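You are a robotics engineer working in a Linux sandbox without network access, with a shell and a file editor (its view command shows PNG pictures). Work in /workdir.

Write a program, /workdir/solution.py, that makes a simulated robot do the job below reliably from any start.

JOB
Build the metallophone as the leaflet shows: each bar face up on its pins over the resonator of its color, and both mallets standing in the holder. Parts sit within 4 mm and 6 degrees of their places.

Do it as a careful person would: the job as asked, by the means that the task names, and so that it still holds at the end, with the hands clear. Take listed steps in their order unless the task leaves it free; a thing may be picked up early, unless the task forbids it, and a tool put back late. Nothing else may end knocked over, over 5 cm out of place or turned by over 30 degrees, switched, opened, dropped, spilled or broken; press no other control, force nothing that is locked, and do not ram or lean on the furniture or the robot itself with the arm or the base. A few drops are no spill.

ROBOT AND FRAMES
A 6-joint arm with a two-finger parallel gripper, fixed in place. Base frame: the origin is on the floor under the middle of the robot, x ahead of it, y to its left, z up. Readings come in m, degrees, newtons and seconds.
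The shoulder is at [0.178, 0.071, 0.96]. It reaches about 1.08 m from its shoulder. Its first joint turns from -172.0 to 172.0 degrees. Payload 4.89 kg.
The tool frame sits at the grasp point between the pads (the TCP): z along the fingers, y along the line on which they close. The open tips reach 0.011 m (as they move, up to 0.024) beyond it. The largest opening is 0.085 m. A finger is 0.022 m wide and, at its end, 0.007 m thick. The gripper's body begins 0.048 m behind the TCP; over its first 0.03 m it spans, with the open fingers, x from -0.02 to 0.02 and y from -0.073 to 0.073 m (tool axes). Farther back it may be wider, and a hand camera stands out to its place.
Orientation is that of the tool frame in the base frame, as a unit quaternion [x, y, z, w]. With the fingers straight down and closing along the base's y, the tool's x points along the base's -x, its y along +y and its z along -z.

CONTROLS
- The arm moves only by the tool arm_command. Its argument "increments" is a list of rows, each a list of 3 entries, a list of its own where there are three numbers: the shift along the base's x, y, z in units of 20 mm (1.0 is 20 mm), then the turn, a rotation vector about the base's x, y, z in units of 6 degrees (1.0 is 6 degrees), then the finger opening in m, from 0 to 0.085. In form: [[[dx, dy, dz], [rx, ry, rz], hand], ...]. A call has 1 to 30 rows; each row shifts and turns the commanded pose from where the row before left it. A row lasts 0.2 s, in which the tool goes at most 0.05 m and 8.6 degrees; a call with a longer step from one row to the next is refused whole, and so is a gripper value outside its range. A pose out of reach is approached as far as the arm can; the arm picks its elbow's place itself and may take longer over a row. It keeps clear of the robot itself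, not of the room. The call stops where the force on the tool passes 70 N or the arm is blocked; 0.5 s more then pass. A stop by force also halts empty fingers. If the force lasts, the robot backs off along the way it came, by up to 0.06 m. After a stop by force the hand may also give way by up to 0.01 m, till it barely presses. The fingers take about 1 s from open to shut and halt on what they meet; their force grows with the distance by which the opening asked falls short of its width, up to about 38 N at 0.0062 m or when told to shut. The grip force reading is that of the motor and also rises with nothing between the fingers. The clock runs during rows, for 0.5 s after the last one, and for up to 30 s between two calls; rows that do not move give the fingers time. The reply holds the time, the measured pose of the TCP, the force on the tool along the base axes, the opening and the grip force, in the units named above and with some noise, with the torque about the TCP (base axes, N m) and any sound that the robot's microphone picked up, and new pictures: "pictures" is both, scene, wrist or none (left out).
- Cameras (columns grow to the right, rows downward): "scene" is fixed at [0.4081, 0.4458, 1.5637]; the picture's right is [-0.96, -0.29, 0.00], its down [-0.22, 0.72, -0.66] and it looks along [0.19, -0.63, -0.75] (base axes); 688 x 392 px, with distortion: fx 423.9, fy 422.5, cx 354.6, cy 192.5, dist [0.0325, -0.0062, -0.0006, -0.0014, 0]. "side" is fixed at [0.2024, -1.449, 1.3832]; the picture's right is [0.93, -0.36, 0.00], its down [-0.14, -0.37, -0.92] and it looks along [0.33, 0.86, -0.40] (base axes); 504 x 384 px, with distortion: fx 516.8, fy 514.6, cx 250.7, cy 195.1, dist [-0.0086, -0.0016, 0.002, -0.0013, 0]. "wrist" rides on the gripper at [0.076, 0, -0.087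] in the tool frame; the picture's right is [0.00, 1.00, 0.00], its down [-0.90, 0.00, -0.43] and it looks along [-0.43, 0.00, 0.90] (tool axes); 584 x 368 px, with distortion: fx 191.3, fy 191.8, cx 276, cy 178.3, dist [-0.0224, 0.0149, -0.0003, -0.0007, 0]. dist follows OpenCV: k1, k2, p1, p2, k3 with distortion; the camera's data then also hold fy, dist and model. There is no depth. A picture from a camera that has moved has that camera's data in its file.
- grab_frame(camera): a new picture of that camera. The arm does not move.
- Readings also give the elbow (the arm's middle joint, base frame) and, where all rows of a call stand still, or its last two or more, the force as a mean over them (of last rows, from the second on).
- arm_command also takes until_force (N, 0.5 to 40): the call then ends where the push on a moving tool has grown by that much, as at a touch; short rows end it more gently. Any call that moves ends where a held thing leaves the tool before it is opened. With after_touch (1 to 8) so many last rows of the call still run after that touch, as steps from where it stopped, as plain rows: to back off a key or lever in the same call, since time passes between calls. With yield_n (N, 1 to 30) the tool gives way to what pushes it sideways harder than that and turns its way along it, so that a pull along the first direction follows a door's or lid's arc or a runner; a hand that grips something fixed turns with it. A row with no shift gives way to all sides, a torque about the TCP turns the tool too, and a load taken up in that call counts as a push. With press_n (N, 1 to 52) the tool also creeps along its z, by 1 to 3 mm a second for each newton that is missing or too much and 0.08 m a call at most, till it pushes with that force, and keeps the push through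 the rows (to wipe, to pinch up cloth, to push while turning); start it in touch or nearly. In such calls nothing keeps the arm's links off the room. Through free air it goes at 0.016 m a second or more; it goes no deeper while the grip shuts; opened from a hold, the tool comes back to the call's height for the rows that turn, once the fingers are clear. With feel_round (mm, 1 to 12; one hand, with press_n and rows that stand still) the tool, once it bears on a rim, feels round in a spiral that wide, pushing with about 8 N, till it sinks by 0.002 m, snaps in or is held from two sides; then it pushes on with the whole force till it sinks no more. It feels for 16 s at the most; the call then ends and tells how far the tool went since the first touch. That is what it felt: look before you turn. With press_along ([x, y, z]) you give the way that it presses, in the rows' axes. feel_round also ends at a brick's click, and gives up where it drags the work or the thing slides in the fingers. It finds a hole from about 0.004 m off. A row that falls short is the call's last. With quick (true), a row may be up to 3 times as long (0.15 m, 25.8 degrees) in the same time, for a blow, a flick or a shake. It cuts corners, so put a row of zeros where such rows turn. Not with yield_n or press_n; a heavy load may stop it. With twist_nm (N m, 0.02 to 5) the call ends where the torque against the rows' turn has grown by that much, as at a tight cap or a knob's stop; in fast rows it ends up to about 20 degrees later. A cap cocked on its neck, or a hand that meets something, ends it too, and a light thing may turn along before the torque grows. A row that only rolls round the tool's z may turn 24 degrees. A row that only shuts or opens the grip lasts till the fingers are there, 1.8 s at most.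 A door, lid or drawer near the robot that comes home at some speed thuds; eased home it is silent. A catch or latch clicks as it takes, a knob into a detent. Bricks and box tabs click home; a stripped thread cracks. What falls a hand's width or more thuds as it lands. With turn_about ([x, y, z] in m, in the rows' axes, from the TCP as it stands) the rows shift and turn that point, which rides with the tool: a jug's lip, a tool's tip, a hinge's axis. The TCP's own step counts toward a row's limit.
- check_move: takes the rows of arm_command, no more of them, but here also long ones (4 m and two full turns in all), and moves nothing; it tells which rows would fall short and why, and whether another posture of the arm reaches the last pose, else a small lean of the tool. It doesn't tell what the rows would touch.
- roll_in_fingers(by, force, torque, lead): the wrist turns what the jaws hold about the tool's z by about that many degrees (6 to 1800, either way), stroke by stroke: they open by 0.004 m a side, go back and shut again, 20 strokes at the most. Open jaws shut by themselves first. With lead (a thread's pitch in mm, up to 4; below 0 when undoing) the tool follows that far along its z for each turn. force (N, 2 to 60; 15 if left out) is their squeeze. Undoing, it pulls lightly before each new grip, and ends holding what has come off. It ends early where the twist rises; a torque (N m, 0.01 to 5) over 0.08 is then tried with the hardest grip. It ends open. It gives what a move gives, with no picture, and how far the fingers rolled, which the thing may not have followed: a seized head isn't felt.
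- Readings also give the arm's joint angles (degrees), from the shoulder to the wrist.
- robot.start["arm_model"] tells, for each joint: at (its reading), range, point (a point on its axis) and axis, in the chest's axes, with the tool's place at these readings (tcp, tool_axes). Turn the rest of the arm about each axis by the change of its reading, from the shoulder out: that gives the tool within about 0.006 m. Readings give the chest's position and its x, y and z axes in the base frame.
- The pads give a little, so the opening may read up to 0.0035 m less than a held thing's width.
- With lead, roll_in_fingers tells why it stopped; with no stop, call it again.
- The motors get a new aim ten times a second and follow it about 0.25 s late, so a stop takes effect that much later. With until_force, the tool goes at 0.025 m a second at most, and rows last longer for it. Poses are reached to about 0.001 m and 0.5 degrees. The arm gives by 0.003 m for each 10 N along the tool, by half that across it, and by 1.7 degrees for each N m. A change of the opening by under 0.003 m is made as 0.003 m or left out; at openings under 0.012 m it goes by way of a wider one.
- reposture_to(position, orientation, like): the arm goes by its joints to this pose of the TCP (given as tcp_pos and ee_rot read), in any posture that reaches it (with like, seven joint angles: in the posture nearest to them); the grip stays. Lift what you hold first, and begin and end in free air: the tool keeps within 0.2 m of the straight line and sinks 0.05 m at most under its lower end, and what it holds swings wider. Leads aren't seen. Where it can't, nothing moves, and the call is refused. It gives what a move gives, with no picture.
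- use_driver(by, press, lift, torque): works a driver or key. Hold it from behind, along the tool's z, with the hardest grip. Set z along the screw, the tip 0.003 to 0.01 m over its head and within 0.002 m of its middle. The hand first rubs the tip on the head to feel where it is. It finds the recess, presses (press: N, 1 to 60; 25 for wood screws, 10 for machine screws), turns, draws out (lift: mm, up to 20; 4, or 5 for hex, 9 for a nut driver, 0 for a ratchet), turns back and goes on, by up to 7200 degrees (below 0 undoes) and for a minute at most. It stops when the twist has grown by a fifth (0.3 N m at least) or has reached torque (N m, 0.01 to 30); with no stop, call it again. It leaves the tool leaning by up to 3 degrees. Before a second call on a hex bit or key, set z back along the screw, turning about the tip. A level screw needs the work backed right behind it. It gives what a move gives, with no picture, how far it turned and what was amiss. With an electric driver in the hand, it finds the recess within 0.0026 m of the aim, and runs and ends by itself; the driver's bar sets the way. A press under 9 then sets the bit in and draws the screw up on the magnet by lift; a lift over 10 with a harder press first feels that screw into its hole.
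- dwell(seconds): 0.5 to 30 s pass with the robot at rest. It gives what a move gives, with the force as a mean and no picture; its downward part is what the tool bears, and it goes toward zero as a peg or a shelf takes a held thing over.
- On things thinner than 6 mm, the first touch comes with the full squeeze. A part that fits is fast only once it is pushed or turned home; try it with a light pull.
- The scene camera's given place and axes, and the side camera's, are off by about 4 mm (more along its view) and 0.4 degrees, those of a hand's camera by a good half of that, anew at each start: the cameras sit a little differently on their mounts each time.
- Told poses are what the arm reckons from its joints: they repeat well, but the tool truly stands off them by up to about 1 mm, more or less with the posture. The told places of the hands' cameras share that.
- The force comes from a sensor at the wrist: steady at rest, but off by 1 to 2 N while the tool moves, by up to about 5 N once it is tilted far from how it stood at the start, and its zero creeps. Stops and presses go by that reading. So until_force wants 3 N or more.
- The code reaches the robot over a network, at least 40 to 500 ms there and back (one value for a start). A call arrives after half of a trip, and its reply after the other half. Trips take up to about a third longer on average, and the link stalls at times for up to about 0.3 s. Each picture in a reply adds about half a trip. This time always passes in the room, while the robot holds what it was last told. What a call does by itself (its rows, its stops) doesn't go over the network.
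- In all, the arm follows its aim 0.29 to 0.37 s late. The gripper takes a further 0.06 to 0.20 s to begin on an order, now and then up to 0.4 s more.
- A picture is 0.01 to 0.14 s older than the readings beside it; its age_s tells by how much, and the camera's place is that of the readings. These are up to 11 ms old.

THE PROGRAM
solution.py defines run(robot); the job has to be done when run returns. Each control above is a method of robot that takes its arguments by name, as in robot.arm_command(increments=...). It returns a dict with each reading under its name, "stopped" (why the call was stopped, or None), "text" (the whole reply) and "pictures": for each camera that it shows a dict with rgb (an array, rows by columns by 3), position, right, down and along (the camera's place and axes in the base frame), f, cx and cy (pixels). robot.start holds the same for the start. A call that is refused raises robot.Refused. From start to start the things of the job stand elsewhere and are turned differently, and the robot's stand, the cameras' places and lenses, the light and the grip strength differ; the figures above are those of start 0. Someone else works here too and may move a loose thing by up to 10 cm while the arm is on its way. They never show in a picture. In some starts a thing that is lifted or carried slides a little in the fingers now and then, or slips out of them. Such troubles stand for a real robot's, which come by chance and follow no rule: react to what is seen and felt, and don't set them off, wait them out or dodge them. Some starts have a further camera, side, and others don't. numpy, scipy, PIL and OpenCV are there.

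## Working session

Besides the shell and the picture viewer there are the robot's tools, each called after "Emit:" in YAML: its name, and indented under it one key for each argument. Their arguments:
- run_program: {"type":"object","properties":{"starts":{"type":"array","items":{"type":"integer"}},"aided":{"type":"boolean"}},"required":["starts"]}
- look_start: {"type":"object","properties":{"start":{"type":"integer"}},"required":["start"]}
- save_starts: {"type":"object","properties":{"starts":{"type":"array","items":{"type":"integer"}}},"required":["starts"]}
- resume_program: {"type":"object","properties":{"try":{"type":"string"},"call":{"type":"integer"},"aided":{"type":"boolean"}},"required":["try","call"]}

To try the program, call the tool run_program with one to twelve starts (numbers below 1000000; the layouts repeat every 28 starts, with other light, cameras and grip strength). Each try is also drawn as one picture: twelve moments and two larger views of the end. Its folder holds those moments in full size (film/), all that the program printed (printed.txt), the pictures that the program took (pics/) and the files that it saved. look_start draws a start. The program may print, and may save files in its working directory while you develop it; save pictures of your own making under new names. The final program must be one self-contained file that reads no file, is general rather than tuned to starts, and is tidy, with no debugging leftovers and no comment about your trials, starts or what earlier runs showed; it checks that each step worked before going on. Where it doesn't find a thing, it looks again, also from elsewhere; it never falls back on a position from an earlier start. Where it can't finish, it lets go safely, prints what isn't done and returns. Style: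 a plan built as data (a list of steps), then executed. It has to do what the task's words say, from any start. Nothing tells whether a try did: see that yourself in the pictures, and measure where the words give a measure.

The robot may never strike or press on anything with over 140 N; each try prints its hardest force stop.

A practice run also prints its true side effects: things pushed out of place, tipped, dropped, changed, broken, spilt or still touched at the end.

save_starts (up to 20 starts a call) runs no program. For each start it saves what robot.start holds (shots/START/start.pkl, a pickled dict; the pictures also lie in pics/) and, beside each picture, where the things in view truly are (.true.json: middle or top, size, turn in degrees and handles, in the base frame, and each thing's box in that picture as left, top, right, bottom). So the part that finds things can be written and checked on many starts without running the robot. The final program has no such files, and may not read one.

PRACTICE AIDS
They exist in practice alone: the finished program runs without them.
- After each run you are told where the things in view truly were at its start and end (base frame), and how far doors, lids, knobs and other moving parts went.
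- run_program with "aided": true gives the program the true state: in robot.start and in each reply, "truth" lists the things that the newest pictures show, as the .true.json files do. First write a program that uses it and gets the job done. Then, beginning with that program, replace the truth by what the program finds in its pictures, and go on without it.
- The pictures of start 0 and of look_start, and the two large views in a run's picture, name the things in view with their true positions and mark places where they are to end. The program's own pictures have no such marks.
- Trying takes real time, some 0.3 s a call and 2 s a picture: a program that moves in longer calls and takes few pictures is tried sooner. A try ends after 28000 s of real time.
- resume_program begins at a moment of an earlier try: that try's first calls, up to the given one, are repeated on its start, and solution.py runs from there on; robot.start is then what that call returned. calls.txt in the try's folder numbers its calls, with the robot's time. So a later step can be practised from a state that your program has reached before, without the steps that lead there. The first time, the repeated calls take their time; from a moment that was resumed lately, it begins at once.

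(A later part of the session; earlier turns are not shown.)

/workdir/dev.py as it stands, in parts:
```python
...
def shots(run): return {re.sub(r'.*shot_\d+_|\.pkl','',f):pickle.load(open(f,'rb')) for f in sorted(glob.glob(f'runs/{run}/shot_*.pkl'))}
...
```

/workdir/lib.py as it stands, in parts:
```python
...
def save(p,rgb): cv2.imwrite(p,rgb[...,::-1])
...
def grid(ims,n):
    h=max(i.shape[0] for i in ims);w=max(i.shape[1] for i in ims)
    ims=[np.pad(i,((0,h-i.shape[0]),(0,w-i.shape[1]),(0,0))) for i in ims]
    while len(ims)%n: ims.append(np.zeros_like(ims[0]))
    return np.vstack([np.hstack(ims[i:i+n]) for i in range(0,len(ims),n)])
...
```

```bash
cd /workdir && cat src/e_find.py src/f_arm.py src/g_bench.py src/h_plan.py
```

```text
# ---------------------------------------------------------------- finding things

def rate(shape, poses, views, others, blur):
    """How well the pictures' edges (to within blur) and colours bear out each of these poses, from 0 to 1."""
    stride = max(1, (len(shape.edges) + len(shape.flanks)) // (24 if blur > 4 * MM else 70)) | 1
    back, totals = inverse(poses), np.zeros((1 + len(shape.colours), 2, len(poses)))
    probes = apply(poses, shape.bounds[0] + np.outer((0, -0.6, 0.6), shape.bounds[1]))
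    screens = [other for other in others if isinstance(other, Frame)]
    for view in views:
        eye = view.pose[:3, 3]
        seen = in_sight(view, None, probes.reshape(-1, 3), screens).reshape(-1, 3).mean(1, keepdims=True)
        some = np.flatnonzero(seen)
        scale = view.focal[0] / np.linalg.norm(probes[some, :1] - eye, axis=2)
        edges = shape.outline(apply(back[some], [eye])[:, 0], stride)
        pixels = view.project(apply(poses[some], edges.places))
        along = view.project(apply(poses[some], edges.places + 1e-4 * edges.tangents)) - pixels
        ways = np.round(np.arctan2(along[..., 1], along[..., 0]) * 8 / np.pi).astype(int) % 8
        gaps = view.edge_gaps[(ways, *view.cells(pixels))] / np.maximum(blur * scale, 1.3)
        cues = [(1 / (1 + gaps ** 2), edges.weights * view.shows(pixels))]
        for colour, spots in shape.colours.items():
            pixels = view.project(apply(poses[some], spots))
            cues.append((view.likeness[colour][view.cells(pixels)], view.shows(pixels)))
        for total, (values, weights) in zip(totals, cues):
            weights = weights * scale * seen[some]
            total[:, some] += np.mean(weights * values, 1), weights.mean(1)
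    shares = totals[:, 0] / (totals[:, 1] + 150)
    return shares[0] * (0.2 + 0.8 * shares[1:].min(0))


def lowest(shape, poses):
    return apply(poses, shape.skin)[..., 2].min(-1)


def along_edges(shape, stance, views, levels, random, count):
    """Poses, with the underside between these levels, that lay a long edge onto a straight edge of a picture."""
    segments = [view.segments[view.shows(view.project(apply(view.pose, view.segments.mean(1))))] for view in views]
    rays = np.concatenate([some @ view.pose[:3, :3].T for view, some in zip(views, segments)])
    eyes = np.concatenate([np.tile(view.pose[:3, 3], (len(some), 1)) for view, some in zip(views, segments)])
    places, tangents = np.hsplit(np.r_[shape.edges[:, :6], shape.flanks[:, :6]], 2)
    places = random.choice(places[np.abs(tangents @ stance[0]) > 0.999], 6 * count) @ stance.T
    heights = random.uniform(*levels, len(places)) + places[:, 2] - lowest(shape, pose(rotation=stance))
    pick = random.integers(len(rays), size=len(places))
    rays, eyes = rays[pick], eyes[pick, None]
    ends = eyes + rays * (heights[:, None, None] - eyes[..., 2:]) / np.minimum(rays[..., 2:], -0.1)
    run = (ends[:, 1] - ends[:, 0]) * random.choice((-1, 1), (len(ends), 1))
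    length = np.linalg.norm(run, axis=1) / shape.bounds[1].max()
    keep = (length < 2.1) & (length > random.uniform(0.1, 0.8, len(run))) & (rays[..., 2].max(1) < -0.1)
    yaw = axes_from(Z, run[keep])
    return pose(ends[keep].mean(1) - (yaw @ places[keep, :, None])[..., 0], yaw @ stance)[:count]


def tube_guesses(shape, views, region, levels, others, random):
    """Poses of a tube that stands, lies or leans on something, where the pictures show most of its colour."""
    grid = np.array(list(product(*(np.arange(low, high, 5 * MM) for low, high in region[:2]), [0])))
    props = np.concatenate([apply(other.pose, other.shape.surface(random, 6000)) for other in others])
    props = random.permutation(props[(props[:, 2] > levels[0] + 15 * MM) & (props[:, 2] < levels[0] + 80 * MM)])
    props = np.resize(props, (40000, 3)) + random.normal(0, 8 * MM, (40000, 3))
    leaning = turn(Z, random.uniform(0, 360, len(props))) @ turn(X, random.uniform(25, 100, len(props)))
    lying = along_edges(shape, turn(Y, 90), views, levels, random, 12000)
    lying = lying @ pose(np.outer(random.normal(0, 12 * MM, len(lying)), Y))
    (colour, spots), = shape.colours.items()
    kept = []
    for poses in (pose(grid), pose(grid[::2], turn(X, 180)), pose(props, leaning), lying):
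        poses = shifted(poses, np.outer(random.uniform(*levels, len(poses)) - lowest(shape, poses), Z))
        poses = poses[possible(shape, poses, region, others)]
        pixels = [view.project(apply(poses, spots[::5])) for view in views]
        shares = [np.sum(view.likeness[colour][view.cells(at)] * view.shows(at), 1) for view, at in zip(views, pixels)]
        seen = [np.sum(view.shows(at), 1) for view, at in zip(views, pixels)]
        kept.append(poses[np.argsort(-np.sum(shares, 0) / (np.sum(seen, 0) + 2))[:12000 if colour == 'white' else 1500]])
    return np.concatenate(kept)


def possible(shape, poses, region, others, closely=False):
    """Which poses lie in the region and cut into none of the other things."""
    low, high = np.transpose(region)
    points = apply(poses, shape.core if closely else shape.core[::len(shape.core) // 6])
    good = np.all((points.mean(1) > low) & (points.mean(1) < high), 1) & (points[..., 2].min(1) > low[2])
    for other in others:
        depth = other.distance(points[good], 4 * MM)
        good[good] = np.mean(depth < 0, 1) < (0.08 if closely else 0.3)
    return good


def best_apart(shape, poses, apart, count):
    """The first of these poses, leaving out those that nearly repeat an earlier one."""
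    middle, half = shape.bounds
    marks = apply(poses, middle + np.outer((-1, 1), half * (half == half.max())))
    kept = []
    for k in range(len(poses)):
        if len(kept) < count and not np.any(np.linalg.norm(marks[kept] - marks[k], axis=2).max(1) < apart):
            kept.append(k)
    return poses[kept]


def quality(body, views, others):
    """How well the pictures' edges and colours confirm the body where it is, from 0 to 1."""
    shares = []
    for colour, spots in body.shape.colours.items():
        points = apply(body.pose, spots)
        values = [view.likeness[colour][view.cells(view.project(points[in_sight(view, body, points, others)]))]
                  for view in views]
        shares.append(np.mean(np.concatenate(values + [[0.3]])))
    share, count = agreement(body, views, others)
    return share * count / (count + 15) * min(0.45 + 0.75 * min(shares), 1)


def levelled(body):
    """The body's pose laid exactly into the stance that it is near, and its upward axis; None if there is none."""
    for up in [sign * stance[2] for stance in body.stances for sign in (1, -1)]:
        tilt = np.cross(body.pose[:3, :3] @ up, Z)
        if angle(body.pose[:3, :3] @ up, Z) < 20:
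            rotation = Rotation.from_rotvec(unit(tilt) * np.arcsin(np.linalg.norm(tilt))).as_matrix() @ body.pose[:3, :3]
            return pose(body.middle - rotation @ body.shape.bounds[0], rotation), np.abs(up)
    return None


def search(body, poses, views, region, others, random):
    """Refine these guesses of the body's pose and move it to the best; gives its quality there."""
    shape, (middle, half) = body.shape, body.shape.bounds
    levers = np.sqrt(half @ half - half ** 2)
    for blur, count in ((7 * MM, 60), (5 * MM, 30), (3.5 * MM, 16), (2.5 * MM, 8), (1.5 * MM, 4)):
        poses = poses[possible(shape, poses, region, others)]
        poses = poses[np.argsort(-rate(shape, poses, views, others, blur))[:800]]
        best = best_apart(shape, poses[possible(shape, poses, region, others, True)], 2.5 * blur, count)
        poses = np.repeat(best, 1600 // count, 0)
        steps = random.normal(0, 0.7 * blur, (len(poses), 6)) * (random.random((len(poses), 6)) < 0.5)
        turns = turn(unit(steps[:, 3:] / levers), np.degrees(np.linalg.norm(steps[:, 3:] / levers, axis=1)))
        poses = np.r_[best, poses @ pose(middle + steps[:, :3] * np.where(half > 3 * levers, 3, 1) - turns @ middle, turns)]
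    if not len(best):
        return 0.0
    results = [(0.0, None)]
    for view in views:
        view.leave_out([])
    for body.pose in np.r_[best, best[:1] @ pose(np.outer(body.repeats, X))]:
        fit({body: spreads(5, 8)}, views, others, (4, 2.5, 2))
        trials = [(quality(body, views, others), body.pose)]
        if levelled(body):
            body.pose, up = levelled(body)
            fit({body: spreads(5, 0.02 + 8 * up)}, views, others, (3, 2))
            trials.append((1.1 * quality(body, views, others), body.pose))
        results += [trial for trial in trials if possible(shape, trial[1][None], region, others, True)[0]]
    score, body.pose = max(results, key=lambda result: result[0])
    return score


# ---------------------------------------------------------------- moving the arm

class Trouble(Exception):
    """A step went wrong in a way that a fresh look and another attempt may mend."""


class Arm:
    """The robot's controls in terms of tool poses, which are reckoned as the hand's camera reckons them."""

    def __init__(self, robot):
        self.robot, self.reply = robot, robot.start
        self.opening = min(robot.start['gripper_width'], OPEN)
        self.mount, self.offset = np.eye(4), np.zeros(3)
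        self.view(robot.start['pictures']['wrist'])
        self.aim = self.pose

    @property
    def pose(self):
        return pose(self.reply['tcp_pos'] + self.offset, Rotation.from_quat(self.reply['ee_rot']).as_matrix())

    @property
    def width(self):
        return self.reply['gripper_width']

    def view(self, picture):
        view = View(picture, self.mount, min(self.width, OPEN))
        view.tool = view.told @ inverse(HAND_CAMERA)
        self.offset = view.tool[:3, 3] - self.reply['tcp_pos']
        dbg('picture', self, view, picture)  #dbg
        return view

    def _send(self, rows, **options):
        self.reply = self.robot.arm_command(increments=rows, **options)
        dbg('sent', self, rows, options)  #dbg
        return self.reply['stopped']

    def follow(self, way, **options):
        """Move through these poses; gives why the arm stopped short, or None."""
        for first in range(0, len(way), 30):
            poses = np.r_[[self.aim], way[first:first + 30]]
            shifts = np.diff(poses[:, :3, 3], axis=0) / 0.02
            turns = rotvec(poses[1:, :3, :3] @ np.swapaxes(poses[:-1, :3, :3], 1, 2)) / 6
            stopped = self._send([[a.tolist(), b.tolist(), self.opening] for a, b in zip(shifts, turns)], **options)
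            self.aim = poses[-1]
            if stopped or np.linalg.norm(self.pose[:3, 3] - self.aim[:3, 3]) > 4 * MM:
                self.aim = self.pose
                return stopped or 'it fell short'
        return None

    def go(self, *targets, stride=0.04):
        """Move through free air by way of these poses."""
        stopped = self.follow(np.concatenate([sweep(a, b, stride) for a, b in zip((self.aim,) + targets, targets)]))
        if stopped:
            raise Trouble(f'the arm stopped on its way ({stopped})')

    def feel(self, target, force=4.0, stride=5 * MM):
        """Move slowly to the target; gives whether a touch ended the move early."""
        return self.follow(sweep(self.aim, target, stride), until_force=force) is not None

    def fingers(self, opening):
        self.opening = float(np.clip(opening, 0, OPEN))
        self._send([[[0, 0, 0], [0, 0, 0], self.opening]] * 2)

    def look(self):
        self._send([[[0, 0, 0], [0, 0, 0], self.opening]], pictures='wrist')
        return self.view(self.reply['pictures']['wrist'])


# ---------------------------------------------------------------- the bench and what lies on it

WORKSPACE = ((0.3, 1.2), (-0.8, 0.6), (0.66, 1.1))
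BENCH_HEIGHTS = (0.70, 0.80)
SURE, LIKELY = 0.66, 0.48
VIEW_SLACK, MOUNT_SLACK = spreads(0.25, 0.04), spreads(3, 0.3)


class Bench:
    """What is known of the things on the table."""

    def __init__(self, parts):
        self.frame, self.mat, self.leaflet, self.parts = Frame(), Mat(), Leaflet(), parts
        self.random = np.random.default_rng(0)

    def things(self, *but):
        return [thing for thing in [self.frame, self.mat, self.leaflet] + self.parts
                if thing.pose is not None and thing not in but]

    @property
    def level(self):
        """The height of the mat's top."""
        return self.frame.pose[2, 3]

    def region(self, middle, half):
        """The space over the table within half of this place."""
        heights = (self.level - (MAT_THICKNESS + 5) * MM, self.level + 0.25)
        return tuple((middle[k] - half[k], middle[k] + half[k]) for k in range(2)) + (heights,)

    def find(self, body, views, least=LIKELY, region=None, raised=0.0):
        """Search these views for a body that lies on the table, the mat or what is raised this much above it."""
        body.pose, others = None, self.things(body)
        if body is self.frame:
            region, levels = region or WORKSPACE, BENCH_HEIGHTS
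        else:
            region = region or self.region(self.frame.pose[:3, 3], (0.36, 0.56))
            levels = self.level + raised + np.array([-MAT_THICKNESS, 9 if isinstance(body, (Bar, Mallet)) else 1]) * MM
        for view in views:
            view.leave_out([part for part in others if isinstance(part, Part) and not part.seated])
        if isinstance(body, Tube):
            guesses = tube_guesses(body.shape, views, region, levels, others, self.random)
        else:
            guesses = np.concatenate([along_edges(body.shape, stance, views, levels, self.random, 16000)
                                      for stance in body.stances])
        score = search(body, guesses, views, region, others, self.random)
        dbg('find', body.name, round(score, 2), body.pose is not None and (body.middle - self.frame.pose[:3, 3]).round(4) * 1e3, body.pose is not None and angle(body.pose[:3, 2], Z).round(1))  #dbg
        if score < least:
            body.pose = None
        return body.pose is not None

    def refind(self, body, views):
        """Search these views for a body that is within a centimetre or so of where it was."""
        guesses = np.array([body.pose @ nudge(self.random.normal(0, spreads(6, 1))) for _ in range(1500)])
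        return search(body, guesses, views, WORKSPACE, self.things(body), self.random)

    def calibrate(self, views):
        """Fit the things and the seat of the hand's camera to all these views at once."""
        things = self.things(self.leaflet)
        loose = {thing: spreads(4, 2) for thing in things}
        for thing in things:
            if levelled(thing) and (thing in (self.frame, self.mat) or angle(thing.pose[:3, :3] @ levelled(thing)[1], Z) % 179 < 1):
                thing.pose, up = levelled(thing)
                loose[thing] = spreads(4, 0.02 + 2 * up)
        fit(loose, views, self.things(), (5, 3), mount=MOUNT_SLACK)
        fit(loose, views, self.things(), (2.5, 2), slack=VIEW_SLACK, mount=MOUNT_SLACK)

    def register(self, view, loose=None, pivots=None):
        """Move the frame and all that is seated on it to where this view shows them; also fit any loose bodies."""
        built = [self.frame] + [part for part in self.parts if part.seated]
        bodies = {thing: spreads(0.01, 0.01) if thing is self.frame else spreads((0.3, 0.3, 0.1), 0.1) for thing in built}
        fit(bodies, [view], self.things(), (6, 4), slack=spreads(2, 0.3))
        fit({**bodies, **(loose or {})}, [view], self.things(), (4, 2.5, 2, 1.5), slack=spreads(1, 0.1), pivots=pivots)
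        back = view.told @ view.mount @ inverse(view.pose)
        for thing in built + list(loose or {}):
            thing.pose = back @ thing.pose
        view.slack = np.eye(4)
        dbg('register', mmdeg(inverse(self.frame.pose) @ back @ self.frame.pose), np.round(agreement(self.frame, [view], self.things()), 2))  #dbg
        return agreement(self.frame, [view], self.things())[0] > 0.4

    def seat_of(self, part):
        """Where the part belongs; a bar follows the pins of the two rails."""
        seat = self.frame.pose @ part.seat
        if isinstance(part, Bar):
            pins = np.concatenate([apply(rail.pose, np.outer(Rail.PINS * MM, X) + FELT_TOP * MM * Z)
                                   for rail in self.parts if isinstance(rail, Rail)])
            ends = np.array([pins[np.linalg.norm(pins - key, axis=1).argmin()] for key in apply(seat, part.keys)])
            seat = pose(ends.mean(0) + BAR_THICKNESS * MM * seat[:3, 2], axes_from(seat[:3, 2], ends[1] - ends[0]))
        return seat


# ---------------------------------------------------------------- choosing grips and ways

STAND_OFF = 0.05
TRAVEL_HEIGHT = 0.1
SPARE = 7 * MM  # by how much each finger stands clear of a part that it takes or leaves

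# The part is taken with grip.tools[take], and brought with grip.tools[leave] to a rest or, if that is None, its seat.
Carry = namedtuple('Carry', 'cost grip take leave rest drop')


def backed(tools, distance):
    return shifted(tools, -distance * tools[..., :3, 2])


def crowding(bench, middles, radii, obstacles):
    """A cost that grows as these sets of balls come near the obstacles or the table; infinite where they touch."""
    gaps = [middles[..., 2] - bench.level + MAT_THICKNESS * MM]
    gaps += [obstacle.distance(middles, radii + 0.02) for obstacle in obstacles]
    gaps = (np.array(gaps) - radii).min(-1)
    return np.where(gaps.min(0) > 0.5 * MM, np.sum(np.exp(-gaps / (4 * MM)) - np.exp(-5), 0), np.inf)


def access(bench, part, at, hold, spare=SPARE):
    """For each variant of a grip, the cost of taking or leaving the part at this pose, or at each of these."""
    tools = at[..., None, :, :] @ hold.tools
    cost = np.where(np.isfinite(strain(shifted(backed(tools, STAND_OFF), 0.04 * Z))), strain(tools), np.inf)
    worst = np.zeros(cost.shape)
    for distance in (0, 0.012, 0.03):
        able = np.isfinite(cost + worst)
        if able.any():
            balls = robot_balls(backed(tools[able], distance), hold.width + 2 * spare)
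            worst[able] = np.maximum(worst[able], crowding(bench, *balls, bench.things(part)))
    return cost + worst + hold.cost / 2


def seating(bench, part, hold):
    """For each variant of a grip, the cost of leaving the part in its seat, and how far above that it is let go."""
    drops = np.arange(1.5 * MM, part.longest_drop, 3 * MM)
    costs = access(bench, part, shifted(bench.seat_of(part), np.outer(drops, Z)), hold, 4 * MM)
    costs += (drops[:, None] / 0.012) ** 2
    return costs.min(0), drops[costs.argmin(0)]


def resting_poses(bench, part):
    """Poses in which the part can lie free on the strip of mat in front of the frame."""
    poses = []
    for rest, yaw in product(part.rests, range(0, 360, 30)):
        rotation = bench.frame.pose[:3, :3] @ turn(Z, yaw) @ rest
        places = apply(bench.frame.pose, list(product(np.arange(-0.2, -0.07, 0.015), np.arange(-0.16, 0.17, 0.04), [0])))
        some = pose(places - rotation @ part.shape.bounds[0], rotation)
        some = shifted(some, np.outer(bench.level - lowest(part.shape, some), Z))
        points = apply(some, part.shape.skin[::3])
        inside = np.abs(apply(inverse(bench.mat.pose), points))[..., :2].max(1)
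        room = np.min([thing.distance(points, 0.06).min(1) for thing in bench.things(part, bench.mat)], 0)
        room = np.minimum(room, 2 * (bench.mat.shape.bounds[1][1] - inside[:, 1]))
        room[inside[:, 0] > 0.24] = 0
        if room.max() > 6 * MM:
            poses.append(some[room.argmax()])
    return np.array(poses).reshape(-1, 4, 4)


def pair(hold, at, takes, goal, leaves):
    """The cheapest pair of variants to take and to leave a part with, counting the wrist's turn between them."""
    rolls = posture(at @ hold.tools).roll[:, None] - posture(goal @ hold.tools).roll
    costs = takes[:, None] + leaves + np.abs(rolls) / 900
    return (costs.min(), hold, *np.unravel_index(costs.argmin(), costs.shape))


def choose_carry(bench, part, takes=None):
    """The cheapest way to bring the part to its seat, or to a rest from which it can be taken there."""
    takes = takes or [(hold, access(bench, part, part.pose, hold)) for hold in part.grips]
    takes = [(hold, costs) for hold, costs in takes if np.isfinite(costs).any()]
    ways = [Carry(np.inf, *[None] * 5)]
    for hold, costs in takes:
        if hold.final:
            leaves, drops = seating(bench, part, hold)
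            way = pair(hold, part.pose, costs, bench.seat_of(part), leaves)
            ways.append(Carry(*way, None, drops[way[3]]))
    if takes and min(way.cost for way in ways) > 7:
        rests = resting_poses(bench, part)
        finals = [(hold, seating(bench, part, hold)[0].min()) for hold in part.grips if hold.final]
        onward = np.min([access(bench, part, rests, hold).min(1) + cost for hold, cost in finals if cost < 5]
                        + [np.full(len(rests), 99)], 0)
        for hold, costs in takes:
            leaves = access(bench, part, shifted(rests, MM * Z), hold, 4 * MM) + onward[:, None] + 1
            for best in np.argsort(leaves.min(1))[:1]:
                ways.append(Carry(*pair(hold, part.pose, costs, rests[best], leaves[best]), rests[best], MM))
    return min(ways, key=lambda way: way.cost)


def route(bench, start, end, opening, part=None):
    """Poses to pass from start to end: up, across at the lowest height that is clear of everything, and down."""
    held = np.zeros((0, 3)) if part is None else apply(inverse(start) @ part.pose, part.shape.skin[::2])
    routes = []
    for height in np.arange(TRAVEL_HEIGHT, 0.3, 0.02):
        corners = [shifted(tool, max(bench.level + height - min(apply(tool, np.r_[held, [0.024 * Z]])[:, 2]), 0) * Z)
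                   for tool in (start, end)]
        way = sweep(*corners, 0.015)
        middles, radii = robot_balls(way, opening)
        balls = np.concatenate([middles, apply(way, held)], 1), np.r_[radii, np.zeros(len(held))] + 8 * MM
        cost = crowding(bench, *balls, bench.things(part)).max() + (0 if np.isfinite(strain(way)).all() else 50)
        routes.append((min(cost, 100) + height, corners))
        if cost < 0.3:
            break
    return min(routes, key=lambda option: option[0])[1] + [end]


def viewpoint(bench, target, yaw, tilt, distance):
    """A tool pose from which the hand's camera looks at the target, leaning outward as far as the reach needs."""
    outward = unit(np.cross(target - SHOULDER, Z))
    for extra, farther in product(range(0, 46, 9), (0, 0.04, 0.08)):
        rotation = turn(outward, extra) @ turn(Z, yaw) @ tilted(tilt)
        tool = pose(target - rotation @ (HAND_CAMERA[:3, 3] + (distance + farther) * unit(Z - 0.14 * X)), rotation)
        if np.isfinite(strain(tool)) and posture(tool).span < 0.79:
            if bench.frame.pose is None or crowding(bench, *robot_balls(tool, OPEN), bench.things()) < 0.1:
                return tool
    return None
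```

```bash
cd /workdir && cat debug.py dev.py ed.py v/t1.py v/f3.py v/p1.py; ps aux | grep python | head
```

```text
import pickle, time
np.set_printoptions(precision=4, suppress=True, linewidth=200)
_N = [0, 0]
def log(*a):
    with open('log.txt', 'a') as f: print(*a, file=f)
def mmdeg(T): return np.round(step_of(T) * [1e3, 1e3, 1e3, 57.296, 57.296, 57.296], 2)
def dbg(what, *a):
    if what == 'picture':
        arm, view, picture = a
        c = dict(picture); c['w'] = min(arm.width, OPEN); c['mount'] = arm.mount.copy(); c['truth'] = arm.reply.get('truth')
        view.n = _N[0]
        pickle.dump(c, open(f'shot_{_N[0]:03d}_{_N[0]}.pkl', 'wb')); _N[0] += 1
    elif what == 'sent':
        arm, rows, o = a; r = arm.reply; _N[1] += 1
        log(f"   c{_N[1]} t={r['time_s']:.1f} n={len(rows)} p={np.round(arm.pose[:3,3]*1e3,1)} f={r['ft_force']} w={r['gripper_width']*1e3:.1f} g={r['grasp_force']}", o or '', r['stopped'] or '', r.get('sound') or '', f'pic{_N[0]}' if 'pictures' in o else '')
    else:
        log(what, *a)
import glob,pickle,numpy as np,cv2,re
from lib import *
def dbg(*a): pass
for f in sorted(glob.glob('src/*.py')):
    exec(compile(open(f).read(),f,'exec'))
np.set_printoptions(precision=4,suppress=True,linewidth=160)
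def shots(run): return {re.sub(r'.*shot_\d+_|\.pkl','',f):pickle.load(open(f,'rb')) for f in sorted(glob.glob(f'runs/{run}/shot_*.pkl'))}
def draw(view,bodies,others=None,s=2,crop=None,mask=True):
    im=view.rgb.copy()
    if mask: im[view.free==0]=im[view.free==0]*.6+[0,0,90]
    im=big(im.clip(0,255).astype(np.uint8),s)
    for b in bodies:
        if b.pose is None: continue
        e=visible_edges(view,b,others if others is not None else bodies)
        for u,v in view.project(apply(b.pose,e.places)):
            cv2.circle(im,(int(((u+.5)*s-.5)*8),int(((v+.5)*s-.5)*8)),int(4*s*.9),(0,255,255),-1,cv2.LINE_AA,3)
    if crop: x0,y0,x1,y1=[int(c*s) for c in crop]; im=im[y0:y1,x0:x1]
    return im
def sub(f,a,b,n=1):
    f='/workdir/'+f
    s=open(f).read(); assert a in s,(f,a); open(f,'w').write(s.replace(a,b,n))
def between(f,a,b,new):
    f='/workdir/'+f
    s=open(f).read(); i=s.index(a); j=s.index(b,i) if b else len(s); open(f,'w').write(s[:i]+new+s[j:])
def run(robot):
    arm=Arm(robot); pickle.dump(robot.start,open('start.pkl','wb'))
    T={t['name']:t for t in robot.start['truth']}
    F=np.array([.75,-.25,.749])+np.array(T['b tone bar']['centre'])-[.662,.06,.76]
    def at(p,yaw=0,pitch=0,roll=0): return pose(F+p,turn(Y,-pitch)@turn(X,roll)@turn(Z,yaw)@np.diag([-1.,1,-1]))
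    for t in [at(np.array([.70,-.17,1.11])-F),at([0,.27,.19],0,15),at([-.16,.28,.19]),at([-.13,.12,.17],-90,0,-20),at([-.13,0,.19]),at([-.16,-.33,.19]),at([-.03,-.3,.19],0,20),
              at([0,-.08,.14],90,0,25),at([.06,0,.17],0,35),at([.06,.08,.15],-90,0,-25)]:
        print(strain(t),posture(t).roll,posture(t).span)
        arm.go(t); arm.look(); print(arm.reply['joint angles'], mmdeg(inverse(t)@arm.pose), arm.offset*1e3)
import sys,time; sys.path.insert(0,'.')
from dev import *
import dev,os
def run(r):
    s=int(r.split('start')[1]); st=pickle.load(open(f'runs/{r}/start.pkl','rb')); mount=np.eye(4)
    views=[View(c,mount,c['w']) for c in shots(r).values()]
    if r[:3]=='006': views.insert(0,View(st['pictures']['wrist'],mount,.085))
    fixed=[View(st['pictures'][c]) for c in('scene','side') if c in st['pictures']]
    parts=[Bar(i) for i in range(8)]+[Rail(1),Rail(-1),Mallet(1),Mallet(-1)]+[Tube(i) for i in range(8)]
    b=Bench(parts); Q={}; t0=time.time()
    dev.dbg=lambda w,n,q,*a: Q.__setitem__(n,q)
    b.find(b.frame,views[:2]+fixed); near=views[1:]
    b.refind(b.frame,near); b.calibrate(near)
    b.find(b.mat,near); b.find(b.leaflet,near+fixed); b.calibrate(near)
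    N=0
    for least in(SURE,SURE,.56,LIKELY):
        for p in parts:
            if p.pose is None: b.find(p,near,least); N+=1
    b.calibrate(near)
    o=np.r_[origin(s%28),0]+[.75,-.252,.749]; T=truth(s%28); E=[]
    line=f'{r} t={time.time()-t0:.0f} n={N} F{((b.frame.pose[:3,3]-o)*1e3).round(1)} m{(mount[:3,3]*1e3).round(1)} '
    for p in [b.mat,b.leaflet]+parts:
        n=p.name
        if p.pose is None: line+=f'| {n} LOST q{Q[n]} '; continue
        nm=n.lower().replace(' bar',' tone bar').replace('far ','').replace('near ','')
        e=[np.linalg.norm(p.middle-b.frame.pose[:3,3]+o-t['centre'])*1e3 for t in T if t['name']==nm]; tl=angle(p.pose[:3,2],Z)
        if e and min(e)<2.5 and Q[n]>.6 and tl<1.5: continue
        nom={'mat':[(-62,-18,-4)],'leaflet':[(252,-19,105)],'high c tone bar':[(-144,-350,11)],'mallet':[(36,-346,14),(84,-346,14)]}.get(nm)
        rel=(p.middle-b.frame.pose[:3,3])*1e3
        if nom and np.linalg.norm(rel-nom,axis=1).min()<(12 if n=='leaflet' else 4) and Q[n]>.6: continue
        line+=f'| {n[:6]} q{Q[n]:.2f} '+(f'e{min(e):.0f}' if e else str(rel.round()))+f' t{tl:.0f} '
    print(line,flush=True)
    pickle.dump(({p.name:p.pose for p in b.things()},mount),open(f'v/fd_{r}.pkl','wb'))
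from multiprocessing import Pool
cv2.setNumThreads(1)
R=[r for r in sorted(os.listdir('runs')) if any(r.startswith(a) for a in sys.argv[1:])]
with Pool(2) as p: p.map(run,R,1)
import sys,time; sys.path.insert(0,'.')
from dev import *
import os
def mk():
    return [Tube(i) for i in range(8)]+[Rail(1),Rail(-1)]+[Bar(i) for i in range(8)]+[Mallet(1),Mallet(-1)]
def run(r):
    P,mount=pickle.load(open(f'v/fd_{r}.pkl','rb')); parts=mk(); b=Bench(parts)
    for t in [b.frame,b.mat,b.leaflet]+parts: t.pose=P.get(t.name)
    out=r+': '; t0=time.time()
    for p in parts:
        for k in range(3):
            if p.pose is None: out+=f'| {p.name} none '; break
            c=choose_carry(b,p)
            if c.grip is None: out+=f'| {p.name} INFEASIBLE '; break
            goal=b.seat_of(p) if c.rest is None else c.rest
            t1,t2=p.pose@c.grip.tools[c.take],goal@c.grip.tools[c.leave]
            if c.cost>2.2 or k: out+=f'| {p.name[:8]} {c.cost:.1f} t{angle(t1[:3,2],-Z):.0f}>{angle(t2[:3,2],-Z):.0f} '+(f'd{c.drop*1e3:.0f} ' if c.rest is None else 'REST ')
            if c.rest is None: break
            p.pose=c.rest
        p.pose=b.seat_of(p); p.seated=True
    print(out,f'{time.time()-t0:.0f}s',flush=True)
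from multiprocessing import Pool
R=[r[3:-4] for r in sorted(os.listdir('v')) if any(r.startswith('fd_'+a) for a in sys.argv[1:])]
with Pool(2) as p: p.map(run,R,1)
agent     2504  0.0  0.0   4320  2648 ?        S    01:24   0:00 grep python
```

View /workdir/start0/pics/000_scene.png

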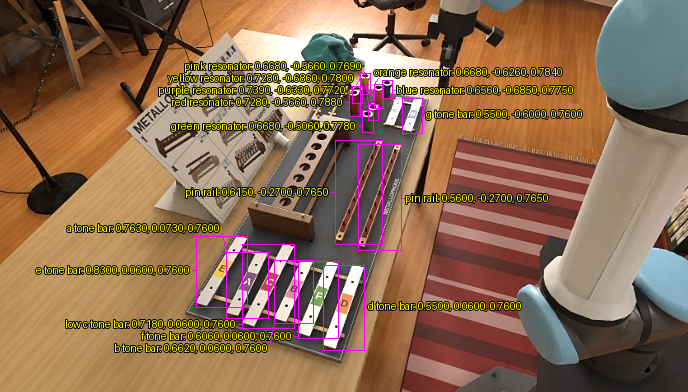

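```bash
cd /workdir && cat lib.py && ls runs runs/007_start13 runs/007_start13/pics | head -90 && cat runs/007_start13/log.txt | head -30
```

```text
import json,pickle,numpy as np,cv2
def load(s): return pickle.load(open(f'shots/{s}/start.pkl','rb'))
def truth(s):
    d={}
    import os
    for c in ['scene','wrist','side']:
        p=f'shots/{s}/pics/000_{c}.true.json'
        if not os.path.exists(p): continue
        for t in json.load(open(p))['things']:
            d[(t['name'],tuple(t['centre']))]=t
    return [t for k,t in sorted(d.items())]
def origin(s):
    T=truth(s)
    nom={'a tone bar':(0.774,0.06),'b tone bar':(0.662,0.06),'d tone bar':(0.55,0.06),'e tone bar':(0.83,0.06),'f tone bar':(0.606,0.06),'low c tone bar':(0.718,0.06)}
    return np.median([np.array(t['centre'][:2])-nom[t['name']] for t in T if t['name'] in nom],axis=0)
def project(c,P):
    P=np.asarray(P,float); d=P-np.asarray(c['position'])
    z=d@np.asarray(c['along']); x=d@np.asarray(c['right'])/z; y=d@np.asarray(c['down'])/z
    k1,k2,p1,p2,k3=c.get('dist',[0]*5); r2=x*x+y*y; g=1+k1*r2+k2*r2*r2+k3*r2**3
    xd=x*g+2*p1*x*y+p2*(r2+2*x*x); yd=y*g+p1*(r2+2*y*y)+2*p2*x*y
    return np.stack([c['f']*xd+c['cx'],c.get('fy',c['f'])*yd+c['cy']],-1)
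def ortho(c,x0,x1,y0,y1,z,res):
    # up = +x, left = +y
    xs=np.arange(x1,x0,-res); ys=np.arange(y1,y0,-res)
    X,Y=np.meshgrid(xs,ys,indexing='ij')
    uv=project(c,np.stack([X,Y,np.full_like(X,z)],-1)).astype(np.float32)
    return cv2.remap(c['rgb'],uv[...,0],uv[...,1],cv2.INTER_CUBIC)
def save(p,rgb): cv2.imwrite(p,rgb[...,::-1])
import glob
def S(n,run='004_start0'): return pickle.load(open(glob.glob(f'runs/{run}/shot_*_{n}.pkl')[0],'rb'))
def big(im,s): return cv2.resize(im,None,fx=s,fy=s,interpolation=cv2.INTER_CUBIC)
def grid(ims,n):
    h=max(i.shape[0] for i in ims);w=max(i.shape[1] for i in ims)
    ims=[np.pad(i,((0,h-i.shape[0]),(0,w-i.shape[1]),(0,0))) for i in ims]
    while len(ims)%n: ims.append(np.zeros_like(ims[0]))
    return np.vstack([np.hstack(ims[i:i+n]) for i in range(0,len(ims),n)])
def ray(c,uv):
    K=np.array([[c['f'],0,c['cx']],[0,c.get('fy',c['f']),c['cy']],[0,0,1]])
    n=cv2.undistortPointsIter(np.array([[uv]],float),K,np.array(c['dist'],float),None,None,(3,50,1e-9))[0,0]
    d=n[0]*np.array(c['right'])+n[1]*np.array(c['down'])+np.array(c['along']); return d/np.linalg.norm(d)
def tri(obs):
    A=np.zeros((3,3));b=np.zeros(3)
    for c,uv in obs:
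        d=ray(c,uv);M=np.eye(3)-np.outer(d,d);A+=M;b+=M@c['position']
    P=np.linalg.solve(A,b); return P,[float(np.linalg.norm(project(c,P)-uv).round(1)) for c,uv in obs]
def onz(c,uv,z):
    d=ray(c,uv); return c['position']+d*(z-c['position'][2])/d[2]
runs:
002_start1
004_start0
005_start17
005_start3
006_start13
006_start14
006_start18
006_start19
006_start22
006_start25
006_start27
006_start28
006_start29
006_start38
006_start4
006_start48
007_start13
007_start18
007_start20
007_start23
007_start38
007_start9

runs/007_start13:
calls.txt
film
film.png
pics
printed.txt
shot_000_0.pkl
shot_001_1.pkl
shot_002_2.pkl
shot_003_3.pkl
shot_004_4.pkl
shot_005_5.pkl
shot_006_6.pkl
shot_007_7.pkl
shot_008_8.pkl
shot_009_9.pkl
shot_010_10.pkl
solution.py
start.pkl

runs/007_start13/pics:
000_scene.json
000_scene.png
000_side.json
000_side.png
000_wrist.json
000_wrist.png
002_wrist.json
002_wrist.png
005_wrist.json
005_wrist.png
007_wrist.json
007_wrist.png
010_wrist.json
010_wrist.png
012_wrist.json
012_wrist.png
015_wrist.json
015_wrist.png
018_wrist.json
018_wrist.png
020_wrist.json
020_wrist.png
023_wrist.json
023_wrist.png
026_wrist.json
026_wrist.pngcat: runs/007_start13/log.txt: No such file or directory
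```

```bash
cd /workdir && export OMP_NUM_THREADS=1 OPENBLAS_NUM_THREADS=1 && python -c "
from dev import *
S=shots('007_start13')
save('v/a.png',grid([S[k]['rgb'] for k in ['1','2','3','5','6','7','8','9','10']],3))
"; cat v/f3_006.txt
```

```text
006_start13 t=54 n=20 F[0.9 0.3 0.2] m[ 1.1  2.3 -2.3] | near p q0.85 e0 t3 | white  q0.71 [-259. -166.    5.] t83 
006_start14 t=64 n=25 F[0.2 0.5 2.3] m[-2.1  0.3  3.5] | leaflet LOST q0.37 | near p q0.78 e1 t4 | red re q0.71 e1 t41 | yellow q0.55 e2 t0 | white  q0.73 [ -36. -253.   18.] t0 
```

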